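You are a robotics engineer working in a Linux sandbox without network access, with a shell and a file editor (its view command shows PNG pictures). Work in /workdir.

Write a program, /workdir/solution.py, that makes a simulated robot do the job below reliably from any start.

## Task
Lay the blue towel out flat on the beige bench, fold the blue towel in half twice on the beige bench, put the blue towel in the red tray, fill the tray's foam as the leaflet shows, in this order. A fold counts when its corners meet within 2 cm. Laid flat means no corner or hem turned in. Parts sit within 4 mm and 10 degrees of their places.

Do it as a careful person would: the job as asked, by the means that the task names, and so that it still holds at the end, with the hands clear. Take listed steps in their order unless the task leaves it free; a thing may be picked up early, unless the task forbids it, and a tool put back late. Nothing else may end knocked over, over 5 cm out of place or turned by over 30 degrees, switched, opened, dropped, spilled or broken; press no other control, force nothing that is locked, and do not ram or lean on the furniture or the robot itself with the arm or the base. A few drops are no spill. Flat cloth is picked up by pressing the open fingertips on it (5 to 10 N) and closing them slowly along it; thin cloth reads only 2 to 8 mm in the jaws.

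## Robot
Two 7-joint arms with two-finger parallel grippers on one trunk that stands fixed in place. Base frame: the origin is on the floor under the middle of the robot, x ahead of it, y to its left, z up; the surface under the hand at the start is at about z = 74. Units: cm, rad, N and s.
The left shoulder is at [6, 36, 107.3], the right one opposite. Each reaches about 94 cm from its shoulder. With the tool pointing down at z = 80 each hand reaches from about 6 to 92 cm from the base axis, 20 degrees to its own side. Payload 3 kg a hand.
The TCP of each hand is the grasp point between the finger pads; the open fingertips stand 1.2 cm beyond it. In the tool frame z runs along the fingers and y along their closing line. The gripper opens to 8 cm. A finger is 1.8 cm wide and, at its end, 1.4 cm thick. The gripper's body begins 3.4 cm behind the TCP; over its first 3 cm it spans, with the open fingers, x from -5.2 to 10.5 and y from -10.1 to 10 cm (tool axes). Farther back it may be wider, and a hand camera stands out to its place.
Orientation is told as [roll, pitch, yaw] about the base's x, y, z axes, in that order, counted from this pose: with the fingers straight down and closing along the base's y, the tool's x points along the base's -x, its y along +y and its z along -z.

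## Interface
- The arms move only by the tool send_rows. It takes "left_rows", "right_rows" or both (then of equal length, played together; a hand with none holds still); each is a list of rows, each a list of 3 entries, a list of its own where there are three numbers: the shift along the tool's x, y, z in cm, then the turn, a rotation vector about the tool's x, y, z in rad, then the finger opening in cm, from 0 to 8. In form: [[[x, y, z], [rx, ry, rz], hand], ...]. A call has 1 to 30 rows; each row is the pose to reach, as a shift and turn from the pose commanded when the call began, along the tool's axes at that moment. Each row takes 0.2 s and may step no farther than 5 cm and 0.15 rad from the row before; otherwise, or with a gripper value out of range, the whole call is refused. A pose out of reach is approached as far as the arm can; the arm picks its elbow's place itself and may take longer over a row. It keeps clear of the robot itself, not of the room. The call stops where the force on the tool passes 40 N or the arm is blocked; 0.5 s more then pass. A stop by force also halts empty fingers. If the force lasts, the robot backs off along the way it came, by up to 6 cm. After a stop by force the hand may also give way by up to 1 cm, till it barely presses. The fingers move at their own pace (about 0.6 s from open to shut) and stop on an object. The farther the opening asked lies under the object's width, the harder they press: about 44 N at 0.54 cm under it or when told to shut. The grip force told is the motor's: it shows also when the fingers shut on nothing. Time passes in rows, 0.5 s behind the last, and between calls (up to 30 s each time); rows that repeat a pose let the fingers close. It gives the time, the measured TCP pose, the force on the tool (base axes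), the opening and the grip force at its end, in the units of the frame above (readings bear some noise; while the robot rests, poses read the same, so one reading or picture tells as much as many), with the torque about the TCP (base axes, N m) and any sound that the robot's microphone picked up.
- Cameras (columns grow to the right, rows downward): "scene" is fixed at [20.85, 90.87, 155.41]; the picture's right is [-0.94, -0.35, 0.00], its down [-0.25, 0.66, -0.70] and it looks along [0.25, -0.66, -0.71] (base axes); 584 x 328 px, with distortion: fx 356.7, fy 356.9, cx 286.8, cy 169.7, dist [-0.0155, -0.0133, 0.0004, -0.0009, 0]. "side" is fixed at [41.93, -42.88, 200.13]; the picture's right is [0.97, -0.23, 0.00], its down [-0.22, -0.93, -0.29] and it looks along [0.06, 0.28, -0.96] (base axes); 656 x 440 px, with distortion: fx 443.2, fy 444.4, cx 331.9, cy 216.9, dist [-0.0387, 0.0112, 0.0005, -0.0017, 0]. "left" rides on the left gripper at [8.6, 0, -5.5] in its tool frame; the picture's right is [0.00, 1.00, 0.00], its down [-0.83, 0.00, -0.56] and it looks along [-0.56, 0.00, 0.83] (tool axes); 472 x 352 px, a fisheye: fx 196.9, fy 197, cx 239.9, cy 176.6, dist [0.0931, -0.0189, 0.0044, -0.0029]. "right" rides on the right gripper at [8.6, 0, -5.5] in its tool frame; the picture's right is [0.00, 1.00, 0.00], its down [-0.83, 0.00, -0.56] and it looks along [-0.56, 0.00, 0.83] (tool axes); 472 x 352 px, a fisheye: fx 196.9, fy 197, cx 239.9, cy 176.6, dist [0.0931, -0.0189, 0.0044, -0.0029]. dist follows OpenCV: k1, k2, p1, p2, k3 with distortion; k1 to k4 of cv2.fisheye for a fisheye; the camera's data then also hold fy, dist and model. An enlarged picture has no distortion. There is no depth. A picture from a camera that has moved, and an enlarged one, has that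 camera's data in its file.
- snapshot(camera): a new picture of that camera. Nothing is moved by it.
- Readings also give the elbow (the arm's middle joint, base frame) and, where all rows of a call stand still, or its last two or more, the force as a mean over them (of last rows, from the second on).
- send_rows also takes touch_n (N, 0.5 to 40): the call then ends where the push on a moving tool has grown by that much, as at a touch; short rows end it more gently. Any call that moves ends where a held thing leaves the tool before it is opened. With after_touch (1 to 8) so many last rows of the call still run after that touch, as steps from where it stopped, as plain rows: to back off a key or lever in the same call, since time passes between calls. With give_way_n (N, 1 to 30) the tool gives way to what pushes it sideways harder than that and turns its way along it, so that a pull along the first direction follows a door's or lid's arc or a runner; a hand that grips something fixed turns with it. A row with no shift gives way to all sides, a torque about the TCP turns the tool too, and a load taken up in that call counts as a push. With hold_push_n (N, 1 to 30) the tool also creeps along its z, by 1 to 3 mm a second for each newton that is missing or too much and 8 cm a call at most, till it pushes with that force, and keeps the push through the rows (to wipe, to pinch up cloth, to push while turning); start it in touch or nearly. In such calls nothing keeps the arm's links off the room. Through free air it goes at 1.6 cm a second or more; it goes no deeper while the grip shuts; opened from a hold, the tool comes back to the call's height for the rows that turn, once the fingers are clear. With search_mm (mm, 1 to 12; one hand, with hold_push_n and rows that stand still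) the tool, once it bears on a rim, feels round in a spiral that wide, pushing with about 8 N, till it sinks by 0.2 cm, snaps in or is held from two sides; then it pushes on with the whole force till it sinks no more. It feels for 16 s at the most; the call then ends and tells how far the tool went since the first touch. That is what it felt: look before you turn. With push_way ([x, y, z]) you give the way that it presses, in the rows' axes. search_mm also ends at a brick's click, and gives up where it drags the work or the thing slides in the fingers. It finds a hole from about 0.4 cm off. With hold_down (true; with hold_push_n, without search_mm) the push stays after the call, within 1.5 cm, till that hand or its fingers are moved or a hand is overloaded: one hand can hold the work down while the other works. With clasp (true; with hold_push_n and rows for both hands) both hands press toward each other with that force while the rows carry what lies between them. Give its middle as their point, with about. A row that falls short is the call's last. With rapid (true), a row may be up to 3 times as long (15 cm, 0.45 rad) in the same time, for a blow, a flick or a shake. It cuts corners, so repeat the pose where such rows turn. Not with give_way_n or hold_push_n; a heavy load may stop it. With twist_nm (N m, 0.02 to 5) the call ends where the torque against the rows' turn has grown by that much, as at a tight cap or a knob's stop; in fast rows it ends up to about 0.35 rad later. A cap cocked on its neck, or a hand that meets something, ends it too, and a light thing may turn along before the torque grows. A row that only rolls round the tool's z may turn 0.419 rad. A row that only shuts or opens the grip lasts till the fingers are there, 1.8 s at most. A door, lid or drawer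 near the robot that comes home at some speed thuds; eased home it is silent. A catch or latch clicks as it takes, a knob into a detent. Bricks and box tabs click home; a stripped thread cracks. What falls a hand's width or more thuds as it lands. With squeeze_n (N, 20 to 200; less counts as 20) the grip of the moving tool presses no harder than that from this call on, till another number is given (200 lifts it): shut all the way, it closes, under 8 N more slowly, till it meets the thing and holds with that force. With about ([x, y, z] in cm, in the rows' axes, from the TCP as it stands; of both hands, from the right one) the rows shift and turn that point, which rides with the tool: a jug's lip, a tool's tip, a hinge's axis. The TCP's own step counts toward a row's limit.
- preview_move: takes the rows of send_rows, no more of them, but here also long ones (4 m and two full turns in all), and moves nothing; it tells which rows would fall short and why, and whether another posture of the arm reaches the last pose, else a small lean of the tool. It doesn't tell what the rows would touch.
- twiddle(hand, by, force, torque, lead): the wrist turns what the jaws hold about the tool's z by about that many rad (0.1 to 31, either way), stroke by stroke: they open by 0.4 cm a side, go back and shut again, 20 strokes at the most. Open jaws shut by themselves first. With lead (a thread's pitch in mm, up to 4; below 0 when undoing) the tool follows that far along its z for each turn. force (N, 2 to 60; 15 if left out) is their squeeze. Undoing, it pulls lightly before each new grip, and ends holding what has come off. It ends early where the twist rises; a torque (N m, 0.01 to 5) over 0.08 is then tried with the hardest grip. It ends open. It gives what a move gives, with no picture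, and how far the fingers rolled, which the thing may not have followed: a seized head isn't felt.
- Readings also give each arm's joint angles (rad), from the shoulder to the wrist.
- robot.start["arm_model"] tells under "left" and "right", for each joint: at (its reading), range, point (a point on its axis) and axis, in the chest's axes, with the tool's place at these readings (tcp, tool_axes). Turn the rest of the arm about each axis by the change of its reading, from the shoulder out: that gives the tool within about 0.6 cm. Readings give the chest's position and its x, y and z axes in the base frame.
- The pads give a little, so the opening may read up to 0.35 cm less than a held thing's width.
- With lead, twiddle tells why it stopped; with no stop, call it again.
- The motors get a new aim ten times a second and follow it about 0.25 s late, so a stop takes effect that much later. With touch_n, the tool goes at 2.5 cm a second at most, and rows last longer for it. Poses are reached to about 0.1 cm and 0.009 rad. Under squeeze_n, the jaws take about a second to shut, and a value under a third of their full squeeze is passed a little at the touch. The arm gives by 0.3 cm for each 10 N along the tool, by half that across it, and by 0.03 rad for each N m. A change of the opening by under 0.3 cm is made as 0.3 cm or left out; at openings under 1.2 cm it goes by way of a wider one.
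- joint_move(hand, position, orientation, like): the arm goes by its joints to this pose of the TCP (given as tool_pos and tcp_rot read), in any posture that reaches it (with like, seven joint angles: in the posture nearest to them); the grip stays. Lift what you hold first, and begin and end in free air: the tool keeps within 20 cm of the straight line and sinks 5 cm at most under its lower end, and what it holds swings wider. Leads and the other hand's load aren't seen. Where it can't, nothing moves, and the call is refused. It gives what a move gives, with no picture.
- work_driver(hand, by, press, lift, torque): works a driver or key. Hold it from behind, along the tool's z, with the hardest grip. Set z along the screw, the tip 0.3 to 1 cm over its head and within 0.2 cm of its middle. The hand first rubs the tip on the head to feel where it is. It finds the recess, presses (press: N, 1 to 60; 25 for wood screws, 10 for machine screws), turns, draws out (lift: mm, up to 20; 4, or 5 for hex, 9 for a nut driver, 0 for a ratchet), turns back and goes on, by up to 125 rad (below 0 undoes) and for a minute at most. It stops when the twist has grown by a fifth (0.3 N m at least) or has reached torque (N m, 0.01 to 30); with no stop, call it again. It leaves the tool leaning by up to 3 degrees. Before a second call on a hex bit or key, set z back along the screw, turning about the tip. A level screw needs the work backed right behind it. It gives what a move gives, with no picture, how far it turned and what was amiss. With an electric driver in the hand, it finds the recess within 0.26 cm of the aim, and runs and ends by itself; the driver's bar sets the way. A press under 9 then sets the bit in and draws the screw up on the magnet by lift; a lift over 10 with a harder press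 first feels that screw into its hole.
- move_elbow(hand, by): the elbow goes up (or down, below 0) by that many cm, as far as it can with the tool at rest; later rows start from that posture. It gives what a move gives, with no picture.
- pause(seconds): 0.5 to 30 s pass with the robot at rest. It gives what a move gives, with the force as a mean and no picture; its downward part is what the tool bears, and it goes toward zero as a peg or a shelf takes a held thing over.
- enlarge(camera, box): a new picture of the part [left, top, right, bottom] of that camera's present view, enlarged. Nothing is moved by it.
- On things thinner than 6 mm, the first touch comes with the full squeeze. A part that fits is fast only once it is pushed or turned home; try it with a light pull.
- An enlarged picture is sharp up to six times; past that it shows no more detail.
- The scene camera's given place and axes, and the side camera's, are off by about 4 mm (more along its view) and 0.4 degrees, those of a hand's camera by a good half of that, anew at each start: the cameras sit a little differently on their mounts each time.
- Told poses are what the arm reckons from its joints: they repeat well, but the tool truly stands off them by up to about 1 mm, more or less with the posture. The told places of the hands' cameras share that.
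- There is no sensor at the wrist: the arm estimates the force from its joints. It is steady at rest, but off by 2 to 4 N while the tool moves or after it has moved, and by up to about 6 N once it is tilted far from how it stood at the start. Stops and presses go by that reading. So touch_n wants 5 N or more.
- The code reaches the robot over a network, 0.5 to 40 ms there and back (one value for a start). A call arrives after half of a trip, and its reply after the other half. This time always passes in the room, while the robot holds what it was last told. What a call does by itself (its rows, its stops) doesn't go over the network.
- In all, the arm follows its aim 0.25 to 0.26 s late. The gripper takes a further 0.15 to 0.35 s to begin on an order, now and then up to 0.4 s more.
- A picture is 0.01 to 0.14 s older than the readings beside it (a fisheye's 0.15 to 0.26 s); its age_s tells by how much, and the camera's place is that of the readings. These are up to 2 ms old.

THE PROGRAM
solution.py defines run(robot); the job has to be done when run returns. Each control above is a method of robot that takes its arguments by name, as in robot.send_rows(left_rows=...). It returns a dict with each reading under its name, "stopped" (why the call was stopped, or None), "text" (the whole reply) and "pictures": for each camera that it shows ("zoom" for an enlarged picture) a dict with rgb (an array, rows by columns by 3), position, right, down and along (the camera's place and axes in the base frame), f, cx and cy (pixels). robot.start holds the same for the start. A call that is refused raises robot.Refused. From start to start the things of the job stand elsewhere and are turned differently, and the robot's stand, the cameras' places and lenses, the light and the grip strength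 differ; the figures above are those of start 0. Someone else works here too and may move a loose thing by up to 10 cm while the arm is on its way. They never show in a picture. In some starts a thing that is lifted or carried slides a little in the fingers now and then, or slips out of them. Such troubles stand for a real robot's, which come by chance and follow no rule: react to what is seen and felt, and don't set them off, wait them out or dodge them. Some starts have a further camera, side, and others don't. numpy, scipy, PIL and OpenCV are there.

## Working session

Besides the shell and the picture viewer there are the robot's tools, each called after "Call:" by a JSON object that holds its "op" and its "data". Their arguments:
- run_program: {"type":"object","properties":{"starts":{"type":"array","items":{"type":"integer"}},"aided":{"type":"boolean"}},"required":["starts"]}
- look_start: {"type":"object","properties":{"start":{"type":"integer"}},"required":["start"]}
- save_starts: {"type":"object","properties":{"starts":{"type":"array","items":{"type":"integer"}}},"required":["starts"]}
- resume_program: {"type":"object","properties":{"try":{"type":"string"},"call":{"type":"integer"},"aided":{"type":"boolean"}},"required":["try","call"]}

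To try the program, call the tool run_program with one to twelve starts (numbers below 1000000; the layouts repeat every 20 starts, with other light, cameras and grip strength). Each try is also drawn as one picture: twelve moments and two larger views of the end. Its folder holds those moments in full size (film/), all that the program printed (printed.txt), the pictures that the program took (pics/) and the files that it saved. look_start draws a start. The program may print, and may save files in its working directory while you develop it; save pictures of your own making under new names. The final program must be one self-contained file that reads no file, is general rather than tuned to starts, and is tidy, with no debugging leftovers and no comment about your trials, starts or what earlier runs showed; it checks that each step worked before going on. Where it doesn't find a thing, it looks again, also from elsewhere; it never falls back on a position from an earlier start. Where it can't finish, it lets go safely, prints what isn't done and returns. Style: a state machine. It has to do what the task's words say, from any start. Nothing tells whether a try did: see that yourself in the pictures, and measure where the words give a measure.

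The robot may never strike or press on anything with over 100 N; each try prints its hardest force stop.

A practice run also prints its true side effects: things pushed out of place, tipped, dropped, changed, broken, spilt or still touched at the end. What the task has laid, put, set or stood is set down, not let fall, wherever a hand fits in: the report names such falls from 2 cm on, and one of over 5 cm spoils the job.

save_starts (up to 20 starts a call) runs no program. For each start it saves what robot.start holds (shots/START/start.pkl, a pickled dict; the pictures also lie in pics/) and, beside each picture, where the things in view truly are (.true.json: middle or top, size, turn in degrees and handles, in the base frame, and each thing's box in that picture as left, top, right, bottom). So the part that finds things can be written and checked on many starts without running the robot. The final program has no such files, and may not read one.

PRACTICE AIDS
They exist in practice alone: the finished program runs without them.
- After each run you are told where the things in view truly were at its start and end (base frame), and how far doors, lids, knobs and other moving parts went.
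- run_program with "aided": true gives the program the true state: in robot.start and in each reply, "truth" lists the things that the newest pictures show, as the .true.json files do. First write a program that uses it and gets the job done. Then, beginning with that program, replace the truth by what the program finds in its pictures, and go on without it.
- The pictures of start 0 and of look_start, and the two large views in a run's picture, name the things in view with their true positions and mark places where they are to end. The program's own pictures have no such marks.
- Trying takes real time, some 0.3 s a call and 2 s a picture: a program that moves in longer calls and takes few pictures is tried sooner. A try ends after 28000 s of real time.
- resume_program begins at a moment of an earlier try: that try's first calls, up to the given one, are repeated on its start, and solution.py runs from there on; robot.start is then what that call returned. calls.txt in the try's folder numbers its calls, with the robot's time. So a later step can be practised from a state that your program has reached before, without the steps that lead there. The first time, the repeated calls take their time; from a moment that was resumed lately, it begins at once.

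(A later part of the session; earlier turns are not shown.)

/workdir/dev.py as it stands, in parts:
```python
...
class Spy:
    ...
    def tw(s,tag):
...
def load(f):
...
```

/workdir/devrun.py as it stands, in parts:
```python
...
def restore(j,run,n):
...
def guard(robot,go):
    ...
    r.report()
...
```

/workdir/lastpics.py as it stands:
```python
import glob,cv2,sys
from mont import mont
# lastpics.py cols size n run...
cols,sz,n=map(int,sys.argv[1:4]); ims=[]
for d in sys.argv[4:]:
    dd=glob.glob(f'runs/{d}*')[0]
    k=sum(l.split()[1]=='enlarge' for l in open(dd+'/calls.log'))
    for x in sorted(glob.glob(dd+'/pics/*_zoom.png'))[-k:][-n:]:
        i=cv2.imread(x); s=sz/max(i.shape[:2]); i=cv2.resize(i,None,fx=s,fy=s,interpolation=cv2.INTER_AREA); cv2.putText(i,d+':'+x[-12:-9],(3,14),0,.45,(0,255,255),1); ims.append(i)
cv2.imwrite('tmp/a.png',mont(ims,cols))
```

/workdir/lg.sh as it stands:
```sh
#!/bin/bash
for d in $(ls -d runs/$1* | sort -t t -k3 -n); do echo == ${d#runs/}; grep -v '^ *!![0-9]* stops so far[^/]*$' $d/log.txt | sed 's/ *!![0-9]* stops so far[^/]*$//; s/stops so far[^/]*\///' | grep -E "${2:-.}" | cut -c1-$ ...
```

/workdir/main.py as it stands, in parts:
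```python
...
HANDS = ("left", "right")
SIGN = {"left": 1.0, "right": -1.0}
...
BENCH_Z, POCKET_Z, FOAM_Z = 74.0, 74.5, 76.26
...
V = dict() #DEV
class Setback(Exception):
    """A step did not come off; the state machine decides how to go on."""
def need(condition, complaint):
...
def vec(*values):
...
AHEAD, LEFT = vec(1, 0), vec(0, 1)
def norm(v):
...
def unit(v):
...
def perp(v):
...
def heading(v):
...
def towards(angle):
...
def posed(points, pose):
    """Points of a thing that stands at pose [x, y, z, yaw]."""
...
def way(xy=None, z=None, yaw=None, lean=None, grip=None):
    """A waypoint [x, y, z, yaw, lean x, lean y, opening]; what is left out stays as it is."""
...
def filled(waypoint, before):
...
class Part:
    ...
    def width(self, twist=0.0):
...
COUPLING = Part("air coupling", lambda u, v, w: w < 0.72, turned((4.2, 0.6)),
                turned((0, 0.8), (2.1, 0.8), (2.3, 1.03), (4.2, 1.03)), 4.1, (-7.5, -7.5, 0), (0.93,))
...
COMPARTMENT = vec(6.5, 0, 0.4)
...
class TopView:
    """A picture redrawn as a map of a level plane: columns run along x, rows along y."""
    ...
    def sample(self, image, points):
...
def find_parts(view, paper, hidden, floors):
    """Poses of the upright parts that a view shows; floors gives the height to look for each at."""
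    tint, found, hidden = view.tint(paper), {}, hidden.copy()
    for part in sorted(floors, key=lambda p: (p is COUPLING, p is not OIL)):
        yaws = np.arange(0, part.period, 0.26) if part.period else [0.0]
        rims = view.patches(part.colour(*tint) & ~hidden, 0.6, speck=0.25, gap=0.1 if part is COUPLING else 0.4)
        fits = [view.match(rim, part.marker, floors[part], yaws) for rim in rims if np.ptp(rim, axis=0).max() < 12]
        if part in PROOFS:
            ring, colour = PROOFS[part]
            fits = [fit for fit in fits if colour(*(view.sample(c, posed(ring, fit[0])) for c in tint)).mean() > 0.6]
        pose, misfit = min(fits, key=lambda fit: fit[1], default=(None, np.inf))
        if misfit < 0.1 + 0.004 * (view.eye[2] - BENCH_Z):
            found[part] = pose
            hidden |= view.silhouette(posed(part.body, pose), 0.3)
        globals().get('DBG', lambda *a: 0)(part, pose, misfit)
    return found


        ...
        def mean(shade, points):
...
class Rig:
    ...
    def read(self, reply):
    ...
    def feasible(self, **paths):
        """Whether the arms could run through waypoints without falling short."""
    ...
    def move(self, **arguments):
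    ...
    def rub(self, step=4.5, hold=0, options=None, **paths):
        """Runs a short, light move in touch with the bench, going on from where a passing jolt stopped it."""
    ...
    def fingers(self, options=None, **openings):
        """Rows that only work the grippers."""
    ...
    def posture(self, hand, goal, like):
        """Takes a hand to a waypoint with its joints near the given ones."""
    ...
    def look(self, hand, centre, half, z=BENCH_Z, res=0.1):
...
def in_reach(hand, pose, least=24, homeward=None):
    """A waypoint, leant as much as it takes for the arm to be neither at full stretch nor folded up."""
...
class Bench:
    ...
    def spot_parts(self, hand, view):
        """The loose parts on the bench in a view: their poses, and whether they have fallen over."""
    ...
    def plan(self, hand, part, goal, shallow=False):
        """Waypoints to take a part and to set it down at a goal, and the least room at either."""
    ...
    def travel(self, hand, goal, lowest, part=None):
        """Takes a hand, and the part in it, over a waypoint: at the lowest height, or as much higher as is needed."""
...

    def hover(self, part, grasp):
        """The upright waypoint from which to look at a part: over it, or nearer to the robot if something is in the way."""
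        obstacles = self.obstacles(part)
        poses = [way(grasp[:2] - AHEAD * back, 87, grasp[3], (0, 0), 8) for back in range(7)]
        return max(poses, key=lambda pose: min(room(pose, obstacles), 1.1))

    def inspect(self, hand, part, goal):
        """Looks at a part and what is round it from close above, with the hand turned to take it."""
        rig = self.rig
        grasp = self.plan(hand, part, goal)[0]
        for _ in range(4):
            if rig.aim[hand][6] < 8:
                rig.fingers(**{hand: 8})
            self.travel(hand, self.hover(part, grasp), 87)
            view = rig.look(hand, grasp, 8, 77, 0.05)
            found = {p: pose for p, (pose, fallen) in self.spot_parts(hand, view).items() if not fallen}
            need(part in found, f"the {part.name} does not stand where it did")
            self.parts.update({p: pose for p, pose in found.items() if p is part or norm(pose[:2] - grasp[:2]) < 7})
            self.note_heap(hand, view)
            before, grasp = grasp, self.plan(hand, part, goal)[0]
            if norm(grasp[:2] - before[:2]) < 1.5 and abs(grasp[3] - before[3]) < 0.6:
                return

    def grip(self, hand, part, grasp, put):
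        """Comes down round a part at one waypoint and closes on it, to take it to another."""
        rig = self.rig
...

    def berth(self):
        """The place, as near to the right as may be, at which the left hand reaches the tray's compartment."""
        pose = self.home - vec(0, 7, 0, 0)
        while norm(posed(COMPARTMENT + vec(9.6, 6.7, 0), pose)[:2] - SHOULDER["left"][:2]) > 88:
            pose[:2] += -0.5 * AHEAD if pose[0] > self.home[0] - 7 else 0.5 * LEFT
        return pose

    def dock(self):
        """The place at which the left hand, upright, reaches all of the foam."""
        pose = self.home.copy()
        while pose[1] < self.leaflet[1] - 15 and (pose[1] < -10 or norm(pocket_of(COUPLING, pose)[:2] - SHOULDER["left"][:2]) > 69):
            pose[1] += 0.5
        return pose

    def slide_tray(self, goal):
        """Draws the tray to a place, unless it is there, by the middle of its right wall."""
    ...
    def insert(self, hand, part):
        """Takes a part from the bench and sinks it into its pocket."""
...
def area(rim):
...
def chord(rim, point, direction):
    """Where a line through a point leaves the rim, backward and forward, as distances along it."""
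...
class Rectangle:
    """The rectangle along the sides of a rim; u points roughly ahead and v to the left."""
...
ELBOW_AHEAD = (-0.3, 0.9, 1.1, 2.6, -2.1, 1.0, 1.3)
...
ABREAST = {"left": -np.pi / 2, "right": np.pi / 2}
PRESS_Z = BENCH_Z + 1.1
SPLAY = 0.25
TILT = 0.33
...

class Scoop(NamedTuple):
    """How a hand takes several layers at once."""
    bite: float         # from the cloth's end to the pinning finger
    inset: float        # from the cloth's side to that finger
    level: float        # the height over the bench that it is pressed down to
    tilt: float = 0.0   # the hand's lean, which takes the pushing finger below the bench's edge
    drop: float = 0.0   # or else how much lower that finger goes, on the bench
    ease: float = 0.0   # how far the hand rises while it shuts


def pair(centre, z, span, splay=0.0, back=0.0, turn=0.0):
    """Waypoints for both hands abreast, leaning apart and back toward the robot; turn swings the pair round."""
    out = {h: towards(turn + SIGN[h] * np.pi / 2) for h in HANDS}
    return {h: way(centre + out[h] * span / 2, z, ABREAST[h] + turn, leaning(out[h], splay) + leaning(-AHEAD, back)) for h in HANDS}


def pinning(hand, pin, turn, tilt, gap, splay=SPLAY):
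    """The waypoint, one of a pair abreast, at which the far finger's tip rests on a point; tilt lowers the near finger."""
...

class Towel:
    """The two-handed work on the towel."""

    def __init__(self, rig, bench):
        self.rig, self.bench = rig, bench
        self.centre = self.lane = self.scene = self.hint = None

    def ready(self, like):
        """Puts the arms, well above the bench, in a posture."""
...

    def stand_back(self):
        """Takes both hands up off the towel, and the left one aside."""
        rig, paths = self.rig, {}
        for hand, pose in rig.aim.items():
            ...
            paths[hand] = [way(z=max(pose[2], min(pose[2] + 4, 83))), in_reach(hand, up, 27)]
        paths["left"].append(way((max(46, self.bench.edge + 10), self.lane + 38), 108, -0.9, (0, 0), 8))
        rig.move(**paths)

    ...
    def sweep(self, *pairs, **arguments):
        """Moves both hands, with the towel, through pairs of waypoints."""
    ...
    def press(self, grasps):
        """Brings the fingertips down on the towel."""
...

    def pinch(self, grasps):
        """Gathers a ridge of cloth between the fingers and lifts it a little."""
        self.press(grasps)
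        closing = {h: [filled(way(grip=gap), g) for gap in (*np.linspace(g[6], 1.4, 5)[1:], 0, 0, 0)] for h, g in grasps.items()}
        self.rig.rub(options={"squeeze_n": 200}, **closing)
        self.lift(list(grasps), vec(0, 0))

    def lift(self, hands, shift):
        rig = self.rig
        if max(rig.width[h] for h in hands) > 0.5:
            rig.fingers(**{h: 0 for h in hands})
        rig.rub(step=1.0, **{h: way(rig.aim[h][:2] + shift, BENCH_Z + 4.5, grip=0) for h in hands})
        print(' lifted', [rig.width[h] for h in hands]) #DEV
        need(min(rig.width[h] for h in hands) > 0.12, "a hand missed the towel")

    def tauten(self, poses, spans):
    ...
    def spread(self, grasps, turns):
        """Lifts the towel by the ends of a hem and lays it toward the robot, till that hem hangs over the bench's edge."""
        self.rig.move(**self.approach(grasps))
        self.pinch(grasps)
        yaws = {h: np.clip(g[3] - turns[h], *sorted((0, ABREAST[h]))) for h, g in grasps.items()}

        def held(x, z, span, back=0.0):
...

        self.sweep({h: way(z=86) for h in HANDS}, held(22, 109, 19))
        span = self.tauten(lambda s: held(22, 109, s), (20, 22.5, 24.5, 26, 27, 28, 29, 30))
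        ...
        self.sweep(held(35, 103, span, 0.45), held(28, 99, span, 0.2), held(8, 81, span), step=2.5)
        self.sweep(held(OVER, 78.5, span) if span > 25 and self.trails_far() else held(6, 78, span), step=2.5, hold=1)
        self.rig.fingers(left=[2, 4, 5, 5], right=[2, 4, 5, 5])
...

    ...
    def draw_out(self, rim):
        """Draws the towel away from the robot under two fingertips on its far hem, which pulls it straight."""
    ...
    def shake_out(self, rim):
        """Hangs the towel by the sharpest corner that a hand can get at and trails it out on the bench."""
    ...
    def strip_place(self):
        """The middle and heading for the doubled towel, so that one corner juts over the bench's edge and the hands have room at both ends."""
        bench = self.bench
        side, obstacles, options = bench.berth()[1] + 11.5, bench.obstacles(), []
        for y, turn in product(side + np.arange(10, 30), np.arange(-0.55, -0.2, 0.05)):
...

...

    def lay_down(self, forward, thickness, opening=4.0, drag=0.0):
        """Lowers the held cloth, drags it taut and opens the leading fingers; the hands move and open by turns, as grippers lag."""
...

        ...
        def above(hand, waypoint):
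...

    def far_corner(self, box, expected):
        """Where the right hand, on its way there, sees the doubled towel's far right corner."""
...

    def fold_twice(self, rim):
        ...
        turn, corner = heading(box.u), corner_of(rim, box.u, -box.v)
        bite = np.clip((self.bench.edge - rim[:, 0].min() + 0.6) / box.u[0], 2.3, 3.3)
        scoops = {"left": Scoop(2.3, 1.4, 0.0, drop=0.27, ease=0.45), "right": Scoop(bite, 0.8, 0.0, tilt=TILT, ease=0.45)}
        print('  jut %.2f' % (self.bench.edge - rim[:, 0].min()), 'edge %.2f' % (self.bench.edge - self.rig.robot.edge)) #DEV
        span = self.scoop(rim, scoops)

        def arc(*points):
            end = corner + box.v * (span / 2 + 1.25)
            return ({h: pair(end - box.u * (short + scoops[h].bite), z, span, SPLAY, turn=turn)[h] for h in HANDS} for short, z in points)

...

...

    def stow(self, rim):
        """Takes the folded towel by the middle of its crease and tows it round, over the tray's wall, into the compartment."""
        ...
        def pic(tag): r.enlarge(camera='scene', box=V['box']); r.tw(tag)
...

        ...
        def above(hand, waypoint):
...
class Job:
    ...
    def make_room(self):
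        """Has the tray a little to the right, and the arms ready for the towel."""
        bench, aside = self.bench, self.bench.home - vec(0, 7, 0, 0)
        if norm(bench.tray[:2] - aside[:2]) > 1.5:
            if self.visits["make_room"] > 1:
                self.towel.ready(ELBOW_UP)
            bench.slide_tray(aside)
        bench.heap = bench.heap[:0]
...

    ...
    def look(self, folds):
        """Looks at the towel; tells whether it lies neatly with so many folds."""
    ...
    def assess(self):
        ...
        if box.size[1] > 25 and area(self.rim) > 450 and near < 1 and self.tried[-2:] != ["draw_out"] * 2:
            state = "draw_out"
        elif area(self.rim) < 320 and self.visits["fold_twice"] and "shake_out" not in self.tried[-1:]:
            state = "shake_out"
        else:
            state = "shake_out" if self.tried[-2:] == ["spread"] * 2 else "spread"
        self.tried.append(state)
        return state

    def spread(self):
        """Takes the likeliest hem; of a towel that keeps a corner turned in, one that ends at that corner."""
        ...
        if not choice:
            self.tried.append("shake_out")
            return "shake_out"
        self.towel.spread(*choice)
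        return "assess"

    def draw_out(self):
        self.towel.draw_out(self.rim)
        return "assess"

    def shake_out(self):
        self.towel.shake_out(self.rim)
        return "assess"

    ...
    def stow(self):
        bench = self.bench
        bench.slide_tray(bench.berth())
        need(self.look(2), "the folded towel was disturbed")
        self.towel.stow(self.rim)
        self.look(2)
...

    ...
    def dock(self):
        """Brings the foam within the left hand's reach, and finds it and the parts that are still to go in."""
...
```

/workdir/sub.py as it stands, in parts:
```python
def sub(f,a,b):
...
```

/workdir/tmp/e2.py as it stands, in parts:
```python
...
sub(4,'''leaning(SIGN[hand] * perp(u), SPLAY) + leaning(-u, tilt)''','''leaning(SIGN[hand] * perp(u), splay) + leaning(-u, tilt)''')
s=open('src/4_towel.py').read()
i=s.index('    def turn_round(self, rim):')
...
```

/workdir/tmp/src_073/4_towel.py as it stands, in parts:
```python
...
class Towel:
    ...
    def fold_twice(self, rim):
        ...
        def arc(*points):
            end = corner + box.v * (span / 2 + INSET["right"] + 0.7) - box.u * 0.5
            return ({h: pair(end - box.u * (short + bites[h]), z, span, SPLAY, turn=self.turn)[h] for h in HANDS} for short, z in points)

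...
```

```bash
cd /workdir && cat > tmp/e3.py <<'EOF'
from sub import sub
s=open('src/4_towel.py').read()
def cut(a,b):
    global s
    i=s.index(a); j=s.index(b,i) if b else len(s); return i,j
i,j=cut('class Scoop(NamedTuple):','def pair(centre'); s=s[:i]+s[j:]
i,j=cut('class Towel:','class Towel:')
s=s[:i]+'''def above(hand, waypoint, turn):
    """The way down to a waypoint, one of a pair abreast."""
    high = filled(way(waypoint[:2] + towards(turn) * 4 + SIGN[hand] * perp(towards(turn)) * 2, 88), waypoint)
    return [in_reach(hand, high, 0), in_reach(hand, filled(way(z=waypoint[2] + 3), waypoint), 0)]


class Scoop(NamedTuple):
    """How a hand takes all layers at the towel's near end: its far finger pins them and the near one pushes them against that."""
    hand: str
    pin: np.ndarray     # where the far finger rests
    turn: float
    bite: float         # from the cloth's end to that finger
    tilt: float = 0.0   # the hand's lean, which takes the near finger below the bench's edge
    drop: float = 0.0   # or else how much lower that finger goes, on the bench
    ease: float = 0.0   # how far the hand rises while it shuts
    splay: float = SPLAY

    def pose(self, gap, up=0.0, grip=None):
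        waypoint = pinning(self.hand, self.pin + vec(0, 0, up), self.turn, self.tilt + self.drop / (gap + 1.4), gap, self.splay)
        return filled(way(grip=grip), waypoint)

    def start(self):
        return self.pose(1.3 + self.bite)

    def closing(self):
        gaps = np.linspace(1.3 + self.bite, 1.3, 1 + int(2.2 * self.bite))
        steps = [self.pose(gap, grip=grip) for wider, gap in zip(gaps, gaps[1:]) for grip in (wider, gap)]
        return steps + [self.pose(0.5, up * self.ease, grip) for grip, up in ((1.3, 0.3), (0, 0.3), (0, 1), (0, 1))]


'''+s[i:]
i,j=cut('    def lay_down(self','    def far_corner(')
s=s[:i]+'''    def lay_down(self, forward, thickness, opening=4.0, hands=HANDS):
        """Lowers the held cloth and opens the leading fingers; the hands move and open by turns, as grippers lag."""
        rig = self.rig
        rig.rub(step=0.3, **{h: way(z=PRESS_Z + 0.55 + thickness + 0.7 * norm(rig.aim[h][4:6])) for h in hands})
        if V.get('pics') and thickness: rig.robot.enlarge(camera='right', box=[110, 100, 370, 270]); rig.robot.tw('down') #DEV
        paths = {h: [] for h in hands}
        for hand, gap in product(hands, np.linspace(1.3, opening, 4)):
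            paths[hand] += [way(grip=gap), in_reach(hand, filled(way(rig.aim[hand][:2] + forward * gap / 2, grip=gap), rig.aim[hand]), 0)]
        rig.rub(hold=1, **paths)

    def scoop(self, how, weights):
        """Scoops with the right hand while the left one, at the first of some waypoints that suits, keeps the top layer from creeping."""
        rig, start = self.rig, how.start()
        for weight in (in_reach("left", waypoint) for waypoint in weights):
            paths = {"left": above("left", weight, how.turn), "right": above("right", start, how.turn)}
            if rig.feasible(left=[*paths["left"], weight + vec(0, -0.7, 0, 0, 0, 0, 0)], right=[*paths["right"], how.pose(0.5)]):
                break
            print('   no', weight, rig.preview[:200].replace('\\n', ' ')) #DEV
        rig.move(**paths)
        self.press({"left": weight, "right": start})
        rig.rub(options={"squeeze_n": 200}, left=weight, right=how.closing())
        rig.rub(left=way(z=weight[2] + 4))

    def take_end(self, box):
        """Takes the doubled towel's jutting end by both corners; gives each hand's bite and the span between them."""
        rig, turn, end = self.rig, heading(box.u), box.centre - box.u * (box.size[0] / 2 - 3)
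        sides = dict(zip(HANDS[::-1], chord(box.rim, end, box.v)))
        bites = {"left": 2.3, "right": np.clip((self.bench.edge - box.rim[:, 0].min() + 0.6) / box.u[0], 2.3, 3.3)}

        def pin(hand, inset):
            hem = chord(box.rim, end + box.v * (sides[hand] - SIGN[hand] * 2.3), box.u)[0]
            return vec(*(end + box.u * (hem + bites[hand]) + box.v * (sides[hand] - SIGN[hand] * inset)), BENCH_Z)

        left = Scoop("left", pin("left", 1.4), turn, bites["left"], drop=0.27, ease=0.45)
        right = Scoop("right", pin("right", 0.8), turn, bites["right"], tilt=TILT, ease=0.45)
        for ahead in (0, 5, 10, 15):
            with suppress(rig.robot.Refused):
                high = above("right", right.start(), turn)[0]
                rig.posture("right", filled(way(high[:2] + AHEAD * ahead, 88 + ahead / 2), high), ELBOW_AHEAD)
                break
        points = [end + box.u * (box.size[0] - back) + box.v * (sides["right"] + aside) for back in (6, 9, 12) for aside in np.arange(7, 14, 1.5)]
        self.scoop(right, [pinning("left", vec(*point, BENCH_Z - 0.08), turn, 0, 2) for point in points])
        rig.rub(left=filled(way(z=rig.aim["left"][2]), left.start()))
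        self.press({"left": left.start()})
        rig.rub(options={"squeeze_n": 200}, left=left.closing(), right=rig.aim["right"])
        print(' shut', [rig.width[h] for h in HANDS], end='') #DEV
        need(not self.lift(dict.fromkeys(HANDS, box.u * 2.8)), "a hand missed the towel's end")
        if V.get('pics'): rig.robot.enlarge(camera='right', box=[110, 100, 370, 270]); rig.robot.tw('lifted') #DEV
        return bites, sides["left"] - sides["right"] - 3.6

'''+s[j:]
i,j=cut('        bite = np.clip((self.bench.edge - rim','        def arc(')
s=s[:i]+'''        print('  jut %.2f' % (self.bench.edge - rim[:, 0].min()), 'edge %.2f' % (self.bench.edge - self.rig.robot.edge)) #DEV
        bites, span = self.take_end(box)

'''+s[j:]
s=s.replace('short + scoops[h].bite','short + bites[h]')
i,j=cut('    def stow(self, rim):',None)
s=s[:i]+'''    def towing(self, u, goal, across):
        """Waypoints that swing the folded towel, which trails along u, round and over the tray's left wall."""
        start, entry = self.rig.aim["right"][:2], goal + across * 13
        handles = start, start + towards(heading(-u) + 1.1) * 7, entry + towards(heading(across) + 0.3) * 8, entry
        t = np.linspace(0, 1, 14)[1:, None]
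        curve = sum(k * t ** i * (1 - t) ** (3 - i) * handle for i, (k, handle) in enumerate(zip((1, 3, 3, 1), handles)))
        tail, path = start + u * 9, []
        for xy in (*curve, *np.linspace(entry, goal - across * 5.7, 12)[1:]):
            tail = xy + unit(tail - xy) * 9
            z = np.interp((xy - goal) @ across, (-5.7, -2, 14, 21), (77.6, 81.3, 81.3, 78.5))
            path.append(in_reach("right", way(xy, z, ABREAST["right"] + heading(tail - xy), (0, 0), 0)))
        return path

    def stow(self, rim):
        """Takes the folded towel by the middle of its crease and tows it into the tray's compartment."""
        rig, box, tray, bite = self.rig, Rectangle(rim), self.bench.tray, 3.8
        turn, goal, across = heading(box.u), posed(COMPARTMENT, tray)[:2], perp(towards(tray[3]))
        pin = box.centre + box.u * (chord(rim, box.centre, box.u)[0] + bite) - box.v * 1.2
        points = [box.centre + box.u * (box.size[0] / 2 - back) + box.v * aside for back in (2.5, 5) for aside in (5.8, 6.8)]
        self.scoop(Scoop("right", vec(*pin, BENCH_Z + 0.05), turn, bite, drop=0.36, splay=0),
                   [pinning("left", vec(*point, BENCH_Z - 0.03), turn, 0, 2, 0.45) for point in points])
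        rig.move(left=[way(rig.aim["left"][:2] + box.v * 6 - box.u * 6, 92), self.aside()])
        print(' shut', rig.width['right'], end='') #DEV
        need(not self.lift({"right": box.u * 2.8}), "the hand missed the towel's crease")
        if V.get('pics'): rig.robot.enlarge(camera='right', box=[110, 100, 370, 270]); rig.robot.tw('lifted') #DEV
        rig.move(step=2, right=self.towing(box.u, goal, across))
        self.centre = goal
        self.lay_down(-across, 0.95, 3.1, ["right"])
'''
open('src/4_towel.py','w').write(s)

sub(4,'''    def stand_back(self):''','''    def aside(self):
        """The waypoint at which the left hand is out of the right one's way."""
        return way((max(46, self.bench.edge + 10), self.lane + 38), 108, -0.9, (0, 0), 8)

    def stand_back(self):''')
sub(4,'''        paths["left"].append(way((max(46, self.bench.edge + 10), self.lane + 38), 108, -0.9, (0, 0), 8))''','''        paths["left"].append(self.aside())''')
sub(4,'''    def pinch(self, grasps):
        """Gathers a ridge of cloth between the fingers and lifts it a little."""
        self.press(grasps)
        closing = {h: [filled(way(grip=gap), g) for gap in (*np.linspace(g[6], 1.4, 5)[1:], 0, 0, 0)] for h, g in grasps.items()}
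        self.rig.rub(options={"squeeze_n": 200}, **closing)
        self.lift(list(grasps), vec(0, 0))

    def lift(self, hands, shift):
        rig = self.rig
        if max(rig.width[h] for h in hands) > 0.5:
            rig.fingers(**{h: 0 for h in hands})
        rig.rub(step=1.0, **{h: way(rig.aim[h][:2] + shift, BENCH_Z + 4.5, grip=0) for h in hands})
        print(' lifted', [rig.width[h] for h in hands]) #DEV
        need(min(rig.width[h] for h in hands) > 0.12, "a hand missed the towel")
''','''    def pinch(self, grasps, inward=1.5):
        """Gathers a ridge of cloth between the fingers and lifts it a little; a hand that misses tries again, farther in and harder."""
        rig, middle = self.rig, np.mean([g[:2] for g in grasps.values()], 0)
        for _ in range(3):
            self.press(grasps)
            closing = {h: [filled(way(grip=gap), g) for gap in (*np.linspace(g[6], 1.4, 5)[1:], 0, 0, 0)] for h, g in grasps.items()}
            rig.rub(options={"squeeze_n": 200}, **closing)
            missed = self.lift({h: unit(middle - g[:2]) * 0.4 for h, g in grasps.items()})
            if not missed:
                return
            grasps = {h: grasps[h] + vec(*unit(self.centre - grasps[h][:2]) * inward, -0.1, 0, 0, 0, 0) for h in missed}
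            rig.fingers(**{h: [g[6]] * 2 for h, g in grasps.items()})
        raise Setback("a hand missed the towel")

    def lift(self, shifts):
        """Raises shut hands a little, each with a level shift; gives those that hold nothing."""
        rig = self.rig
        if max(rig.width[h] for h in shifts) > 0.5:
            rig.fingers(**dict.fromkeys(shifts, 0))
        rig.rub(step=1.0, **{h: way(rig.aim[h][:2] + shift, BENCH_Z + 4.5, grip=0) for h, shift in shifts.items()})
        print(' lifted', [rig.width[h] for h in shifts]) #DEV
        return [h for h in shifts if rig.width[h] < 0.12]
''')
sub(4,'''        self.sweep({h: way(z=86) for h in HANDS}, held(22, 109, 19))''','''        middle = np.mean([g[:2] for g in grasps.values()], 0)
        self.sweep({h: way(g[:2] + unit(middle - g[:2]) * 1.5 * (norm(middle - g[:2]) > 12), 86) for h, g in grasps.items()}, held(22, 109, 19))''')
sub(4,'span > 25 and','span > 21 and')
sub(4,'''        self.pinch(grasps)
        self.sweep(pair(middle, 86''','''        self.pinch(grasps, 0)
        self.sweep(pair(middle, 86''')
sub(4,'side, obstacles, options = bench.berth()[1] + 11.5,','side, obstacles, options = bench.berth()[1] + 14.5,')
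s=open('src/3_parts.py').read()
i,j=cut('    def berth(self):','    def dock(self):')
s=s[:i]+'''    def berth(self):
        """The place at which the tray leaves room for the work on the towel."""
        return self.home - vec(0, 7, 0, 0)

'''+s[j:]
open('src/3_parts.py','w').write(s)
sub(5,'''        bench, aside = self.bench, self.bench.home - vec(0, 7, 0, 0)
        if norm(bench.tray[:2] - aside[:2]) > 1.5:''','''        bench = self.bench
        if norm(bench.tray[:2] - bench.berth()[:2]) > 1.5:''')
sub(5,'bench.slide_tray(aside)','bench.slide_tray(bench.berth())')
sub(5,'''        need(self.look(2), "the folded towel was disturbed")
''','')
sub(5,'''            state = "draw_out"
        elif area(self.rim) < 320 and self.visits["fold_twice"] and "shake_out" not in self.tried[-1:]:
            state = "shake_out"
        else:
            state = "shake_out" if self.tried[-2:] == ["spread"] * 2 else "spread"
        self.tried.append(state)
        return state
''','''            return "draw_out"
        if area(self.rim) < 320 and self.visits["fold_twice"] and "shake_out" not in self.tried[-1:]:
            return "shake_out"
        patience = 4 if area(self.rim) > 700 else 2
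        return "shake_out" if self.tried[-patience:] == ["spread"] * patience else "spread"
''')
sub(5,'''            self.tried.append("shake_out")
            return "shake_out"
        self.towel.spread(*choice)
''','''            return "shake_out"
        self.towel.spread(*choice)
        self.tried.append("spread")
''')
sub(5,'''        self.towel.draw_out(self.rim)
''','''        self.tried.append("draw_out")
        self.towel.draw_out(self.rim)
''')
sub(5,'''        self.towel.shake_out(self.rim)
''','''        self.tried.append("shake_out")
        self.towel.shake_out(self.rim)
''')
# coupling under glare, second look
sub(1,'''            fits = [fit for fit in fits if colour(*(view.sample(c, posed(ring, fit[0])) for c in tint)).mean() > 0.6]''',
'''            shows = (colour(*tint) | ((view.rgb / paper).min(-1) > 1.2)).astype(np.float32)
            fits = [fit for fit in fits if view.sample(shows, posed(ring, fit[0])).mean() > 0.55]''')
sub(3,'''    def hover(self, part, grasp):''','''    def hover(self, part, grasp, height):''')
sub(3,'''way(grasp[:2] - AHEAD * back, 87, grasp[3]''','''way(grasp[:2] - AHEAD * back, height, grasp[3]''')
sub(3,'''        """Looks at a part and what is round it from close above, with the hand turned to take it."""
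        rig = self.rig
        grasp = self.plan(hand, part, goal)[0]
        for _ in range(4):
            if rig.aim[hand][6] < 8:
                rig.fingers(**{hand: 8})
            self.travel(hand, self.hover(part, grasp), 87)
            view = rig.look(hand, grasp, 8, 77, 0.05)
            found = {p: pose for p, (pose, fallen) in self.spot_parts(hand, view).items() if not fallen}
            need(part in found, f"the {part.name} does not stand where it did")
''','''        """Looks at a part and what is round it, with the hand turned to take it: from close above, and failing that from higher up."""
        rig, height, half = self.rig, 87, 8
        grasp = self.plan(hand, part, goal)[0]
        for _ in range(5):
            if rig.aim[hand][6] < 8:
                rig.fingers(**{hand: 8})
            self.travel(hand, self.hover(part, grasp, height), height)
            view = rig.look(hand, grasp, half, 77, half / 160)
            found = {p: pose for p, (pose, fallen) in self.spot_parts(hand, view).items() if not fallen}
            if part not in found:
                need(height == 87, f"the {part.name} does not stand where it did")
                height, half = 96, 12
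                continue
''')
sub(3,'''            if norm(grasp[:2] - before[:2]) < 1.5 and abs(grasp[3] - before[3]) < 0.6:
                return
''','''            if norm(grasp[:2] - before[:2]) < 1.5 and abs(grasp[3] - before[3]) < 0.6:
                return
            height, half = 87, 8
        raise Setback(f"the {part.name} cannot be placed")
''')
EOF
python tmp/e3.py && python build.py && python -m pyflakes main.py; cat > tmp/t6.py <<'EOF'
import sys; sys.path.insert(0,'/workdir')
from t_fall import *
import main
run='085_start280'; S=state(run); paper=S['bench']['paper']['left']; print(paper)
L=open('runs/%s/calls.log'%run).read().split('\n')
cs=[i+1 for i,l in enumerate(L) if 'enlarge camera=left' in l and 304<i<335]
for c in cs:
    cam=pic(run,c); q=(46.4,45.1); v=TopView(cam,q,8,77,0.05)
    if v.seen.mean()<0.6: continue
    print(c,find_parts(v,paper,np.zeros(v.seen.shape,bool),{COUPLING:74}).values())
EOF
python tmp/t6.py; cat t_part.py | head -40
cat > solution.py <<'EOF'
import sys; sys.path.insert(0,'/workdir')
from devrun import *
def go(j,r):
    main.V.update(pics=1); run='075'
    aim=dict(j.rig.aim); restore(j,run,131); j.rig.aim=aim; j.bench.tray=j.bench.home-vec(6.5,1,0,0)
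    j.rim=pickle.load(open('/workdir/runs/%s_start%d/look2_%d.pkl'%(run,j.robot.no,145),'rb'))[0][0]
    r.tw('start'); t=j.towel; b=j.bench
    b.slide_tray(b.home-vec(0,4,0,0))
    t.stow(j.rim); j.look(2)
def run(robot): guard(robot,go)
EOF
```

```text
[162.83 159.02 142.15]
307 dict_values([array([46.41, 44.9 , 74.  ,  0.01])])
322 dict_values([array([46.68, 45.05, 74.  ,  0.08])])
335 dict_values([array([46.39, 44.98, 74.  ,  0.08])])
from core import *
import pickle
from scipy.optimize import least_squares
np.set_printoptions(precision=2,suppress=True,linewidth=200)
COL={'grease tin':lambda u,v:(u<-.62)&(v<.05),'oil bottle':lambda u,v:(u>.6)&(v>-.15),'threadlock bottle':lambda u,v:(u<-.3)&(v>.42),
'bit case':lambda u,v:(u>.3)&(v<-.25),'earplug case':lambda u,v:(u>0)&(u<.5)&(v>.3),'air coupling':lambda u,v:(u>.05)&(u<.3)&(v<-.2)}
MOD={'grease tin':(lambda p:turned((p[0],p[1]),(3.6,p[2])),[2.8,2.45,2.45]),
'oil bottle':(lambda p:turned((p[0],p[1]),(p[2],p[1]),(8.6,p[3])),[6.2,.75,7.3,.1]),
'threadlock bottle':(lambda p:turned((p[0],p[1]),(p[2],p[1])),[3.8,1.15,4.4]),
'bit case':(lambda p:boxed((p[0],p[1],p[2]),(4.05,p[1],p[2]),(4.2,p[1]-.15,p[2]-.15)),[3.3,2.7,1.1]),
'earplug case':(lambda p:boxed((p[0],p[1],p[1]),(3.85,p[1],p[1]),(4,p[1]-.15,p[1]-.15)),[3.2,1.3]),
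'air coupling':(lambda p:turned((0,p[0]),(p[2],p[1]),(4.05,p[1]),(4.2,p[1]-.15)),[.85,1.05,1.9])}
obs=[];ims=[]
for i,n in enumerate((22,44,66,89,111,137)):
    d=pickle.load(open('data/close%d.pkl'%n,'rb'))
    for k in COL:
        if k not in d: ims.append(np.zeros((200,200,3),np.uint8)); continue
        cam,pos,ax=d[k]; rgb=cv2.GaussianBlur(cam['rgb'].astype(np.float32),(0,0),1); paper=np.median(rgb.reshape(-1,3),0)
        m=cv2.morphologyEx(COL[k](*tint(rgb,paper)).astype(np.uint8),cv2.MORPH_OPEN,np.ones((5,5)))
        t=d['T'][k]; L=cv2.connectedComponents(cv2.dilate(m,np.ones((1,1))))[1]*m; c=project(cam,[*t['centre'][:2],t['foot_top_z'][1]-1.5])
        P=np.argwhere(L)[:,::-1]; l=L[tuple(P[norm(P-c).argmin()][::-1])]; P=np.argwhere(L==l)[:,::-1]
        obs.append((i,k,cam,ax,t,(P@COMPASS).max(0))); im=cam['rgb'][...,::-1].copy(); im[cv2.morphologyEx(m,cv2.MORPH_GRADIENT,np.ones((3,3)))>0]=(255,0,255); ims.append(cv2.resize(im,(200,200)))
from mont import mont; cv2.imwrite('tmp/a.png',mont(ims,12))
ix=np.cumsum([0]+[len(v[1]) for v in MOD.values()]); K=list(MOD)
def f(X,show=0):
    r=[X[ix[-1]:]*.1,np.repeat(X[ix[-1]:].reshape(-1,3).mean(0),200)]
    for i,k,cam,ax,t,h in obs:
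        j=K.index(k); P=MOD[k][0](X[ix[j]:ix[j+1]]); P=Rotation.from_rotvec([0,0,np.radians(t['yaw'])]).apply(P)+[*t['centre'][:2],74]
        c=dict(cam); c['position']=cam['position']+ax@X[ix[-1]+3*i:][:3]; e=((project(c,P)@COMPASS).max(0)-h)*norm(P.mean(0)-c['position'])/cam['f']; r.append(e)
        if show: print(i,k[:4],'%.2f'%np.abs(e).mean(),COMPASS@e/12,end=' | ')
    return np.concatenate(r)
X=np.r_[np.concatenate([v[1] for v in MOD.values()]),np.zeros(18)]
s=least_squares(f,X,loss='soft_l1',f_scale=.05)
for j,k in enumerate(K): print(k,s.x[ix[j]:ix[j+1]])
print(s.x[ix[-1]:].reshape(-1,3)); f(s.x,1)
python3.13: No module named pyflakes
```

Call:
{"op": "resume_program", "data": {"try": "075_start270", "call": 145, "aided": true}}

```text
start 270: the program ran to its end; ended at 309 s after 31 calls; force stops 0; side effects: none; picture: runs/089_start270/film.png
truly, at the start (base frame, cm): blue towel middle [62.6, -7.1, 75.8], its own corners [[65.7, -6.0, 74.1], [69.7, -16.0, 75.9], [61.3, -21.1, 74.1], [57.3, 2.1, 74.1]], 33% lying open; beige bench top [59.7, -2.0, 74.0], turned -90.0 degrees; red tray top [63.0, -34.0, 74.4], turned -90.0 degrees; grease tin middle [61.6, 17.4, 75.8], turned 83.0 degrees; oil bottle middle [43.5, 39.9, 78.3], turned -13.0 degrees; threadlock bottle middle [55.3, 16.6, 77.5], turned 59.0 degrees; bit case middle [47.2, 30.5, 76.1], turned -4.0 degrees; earplug case middle [59.7, 24.6, 76.0], turned 114.0 degrees; air coupling middle [37.8, 43.7, 76.1], turned -85.0 degrees; leaflet middle [75.8, 32.1, 88.3], turned -90.0 degrees; red tray middle [56.5, -34.0, 75.5], turned -90.0 degrees
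truly, at the end (base frame, cm): blue towel middle [62.7, -38.3, 74.9], its own corners [[70.2, -31.7, 76.2], [70.0, -30.1, 74.5], [70.0, -29.8, 74.6], [70.4, -30.1, 76.0]], 26% lying open; beige bench top [59.7, -2.0, 74.0], turned -90.0 degrees; red tray top [63.4, -37.9, 74.4], turned -91.0 degrees; grease tin middle [41.2, 23.1, 75.8], turned 93.0 degrees; oil bottle middle [43.5, 39.9, 78.3], turned -13.0 degrees; threadlock bottle middle [57.1, 35.1, 77.5], turned 82.0 degrees; bit case middle [47.2, 30.5, 76.1], turned -4.0 degrees; earplug case middle [59.7, 24.6, 76.0], turned 114.0 degrees; air coupling middle [37.8, 43.7, 76.1], turned -85.0 degrees; red tray middle [56.9, -37.8, 75.5], turned -91.0 degrees; leaflet middle [75.8, 32.1, 88.3], turned -90.0 degrees
```

```bash
cd /workdir && ./lg.sh 089; python lastpics.py 3 420 3 089
```

```text
== 089_start270
[start] #0 t0/2 (27.3 2.5 1.8) (27.8 2.5 0.1) (27.9 2.5 0.2) (27.4 2.0 1.4) 0.27 top 1.9 MEET 0.7
  press [(0.45, 12), (0.31, 9)] shut 1.26 lifted [0.88]
[lifted] #21 t289/129 (28.1 2.0 1.7) (28.5 2.1 0.1) (28.8 2.0 0.2) (28.3 1.6 1.7) 0.22 top 5.0 MEET 0.6
[down] #25 t298/199 (34.2 -9.3 2.2) (34.0 -7.6 0.5) (34.0 -7.3 0.6) (34.3 -7.7 2.1) 0.23 top 4.7 MEET 2.0
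[look2] #29 t309/236 (34.2 -9.2 2.2) (34.0 -7.6 0.5) (34.0 -7.3 0.6) (34.5 -7.6 2.0) 0.26 top 3.2 MEET 1.9
   neat True [16.88 17.02] area 289 fill 1.007 gap 0.7 groove 3.2 0.0 c [ 26.34 -28.04] 0.03
[end] #29 t309/237 (34.2 -9.2 2.2) (34.0 -7.6 0.5) (34.0 -7.3 0.6) (34.5 -7.6 2.0) 0.26 top 3.2 MEET 1.9
   in tray [[13.2, 6.3, 2.2], [13.0, 7.9, 0.5], [13.0, 8.2, 0.6], [13.4, 7.9, 2.0]]
END tray [ 0.4 -3.8] -1.0 oil 84.96/-0.50/0 gre 53.75/-0.50/0 bit 67.68/-0.50/87 thr 74.39/-0.50/0 air 89.61/-0.50/0 ear 55.16/-0.50/25
```

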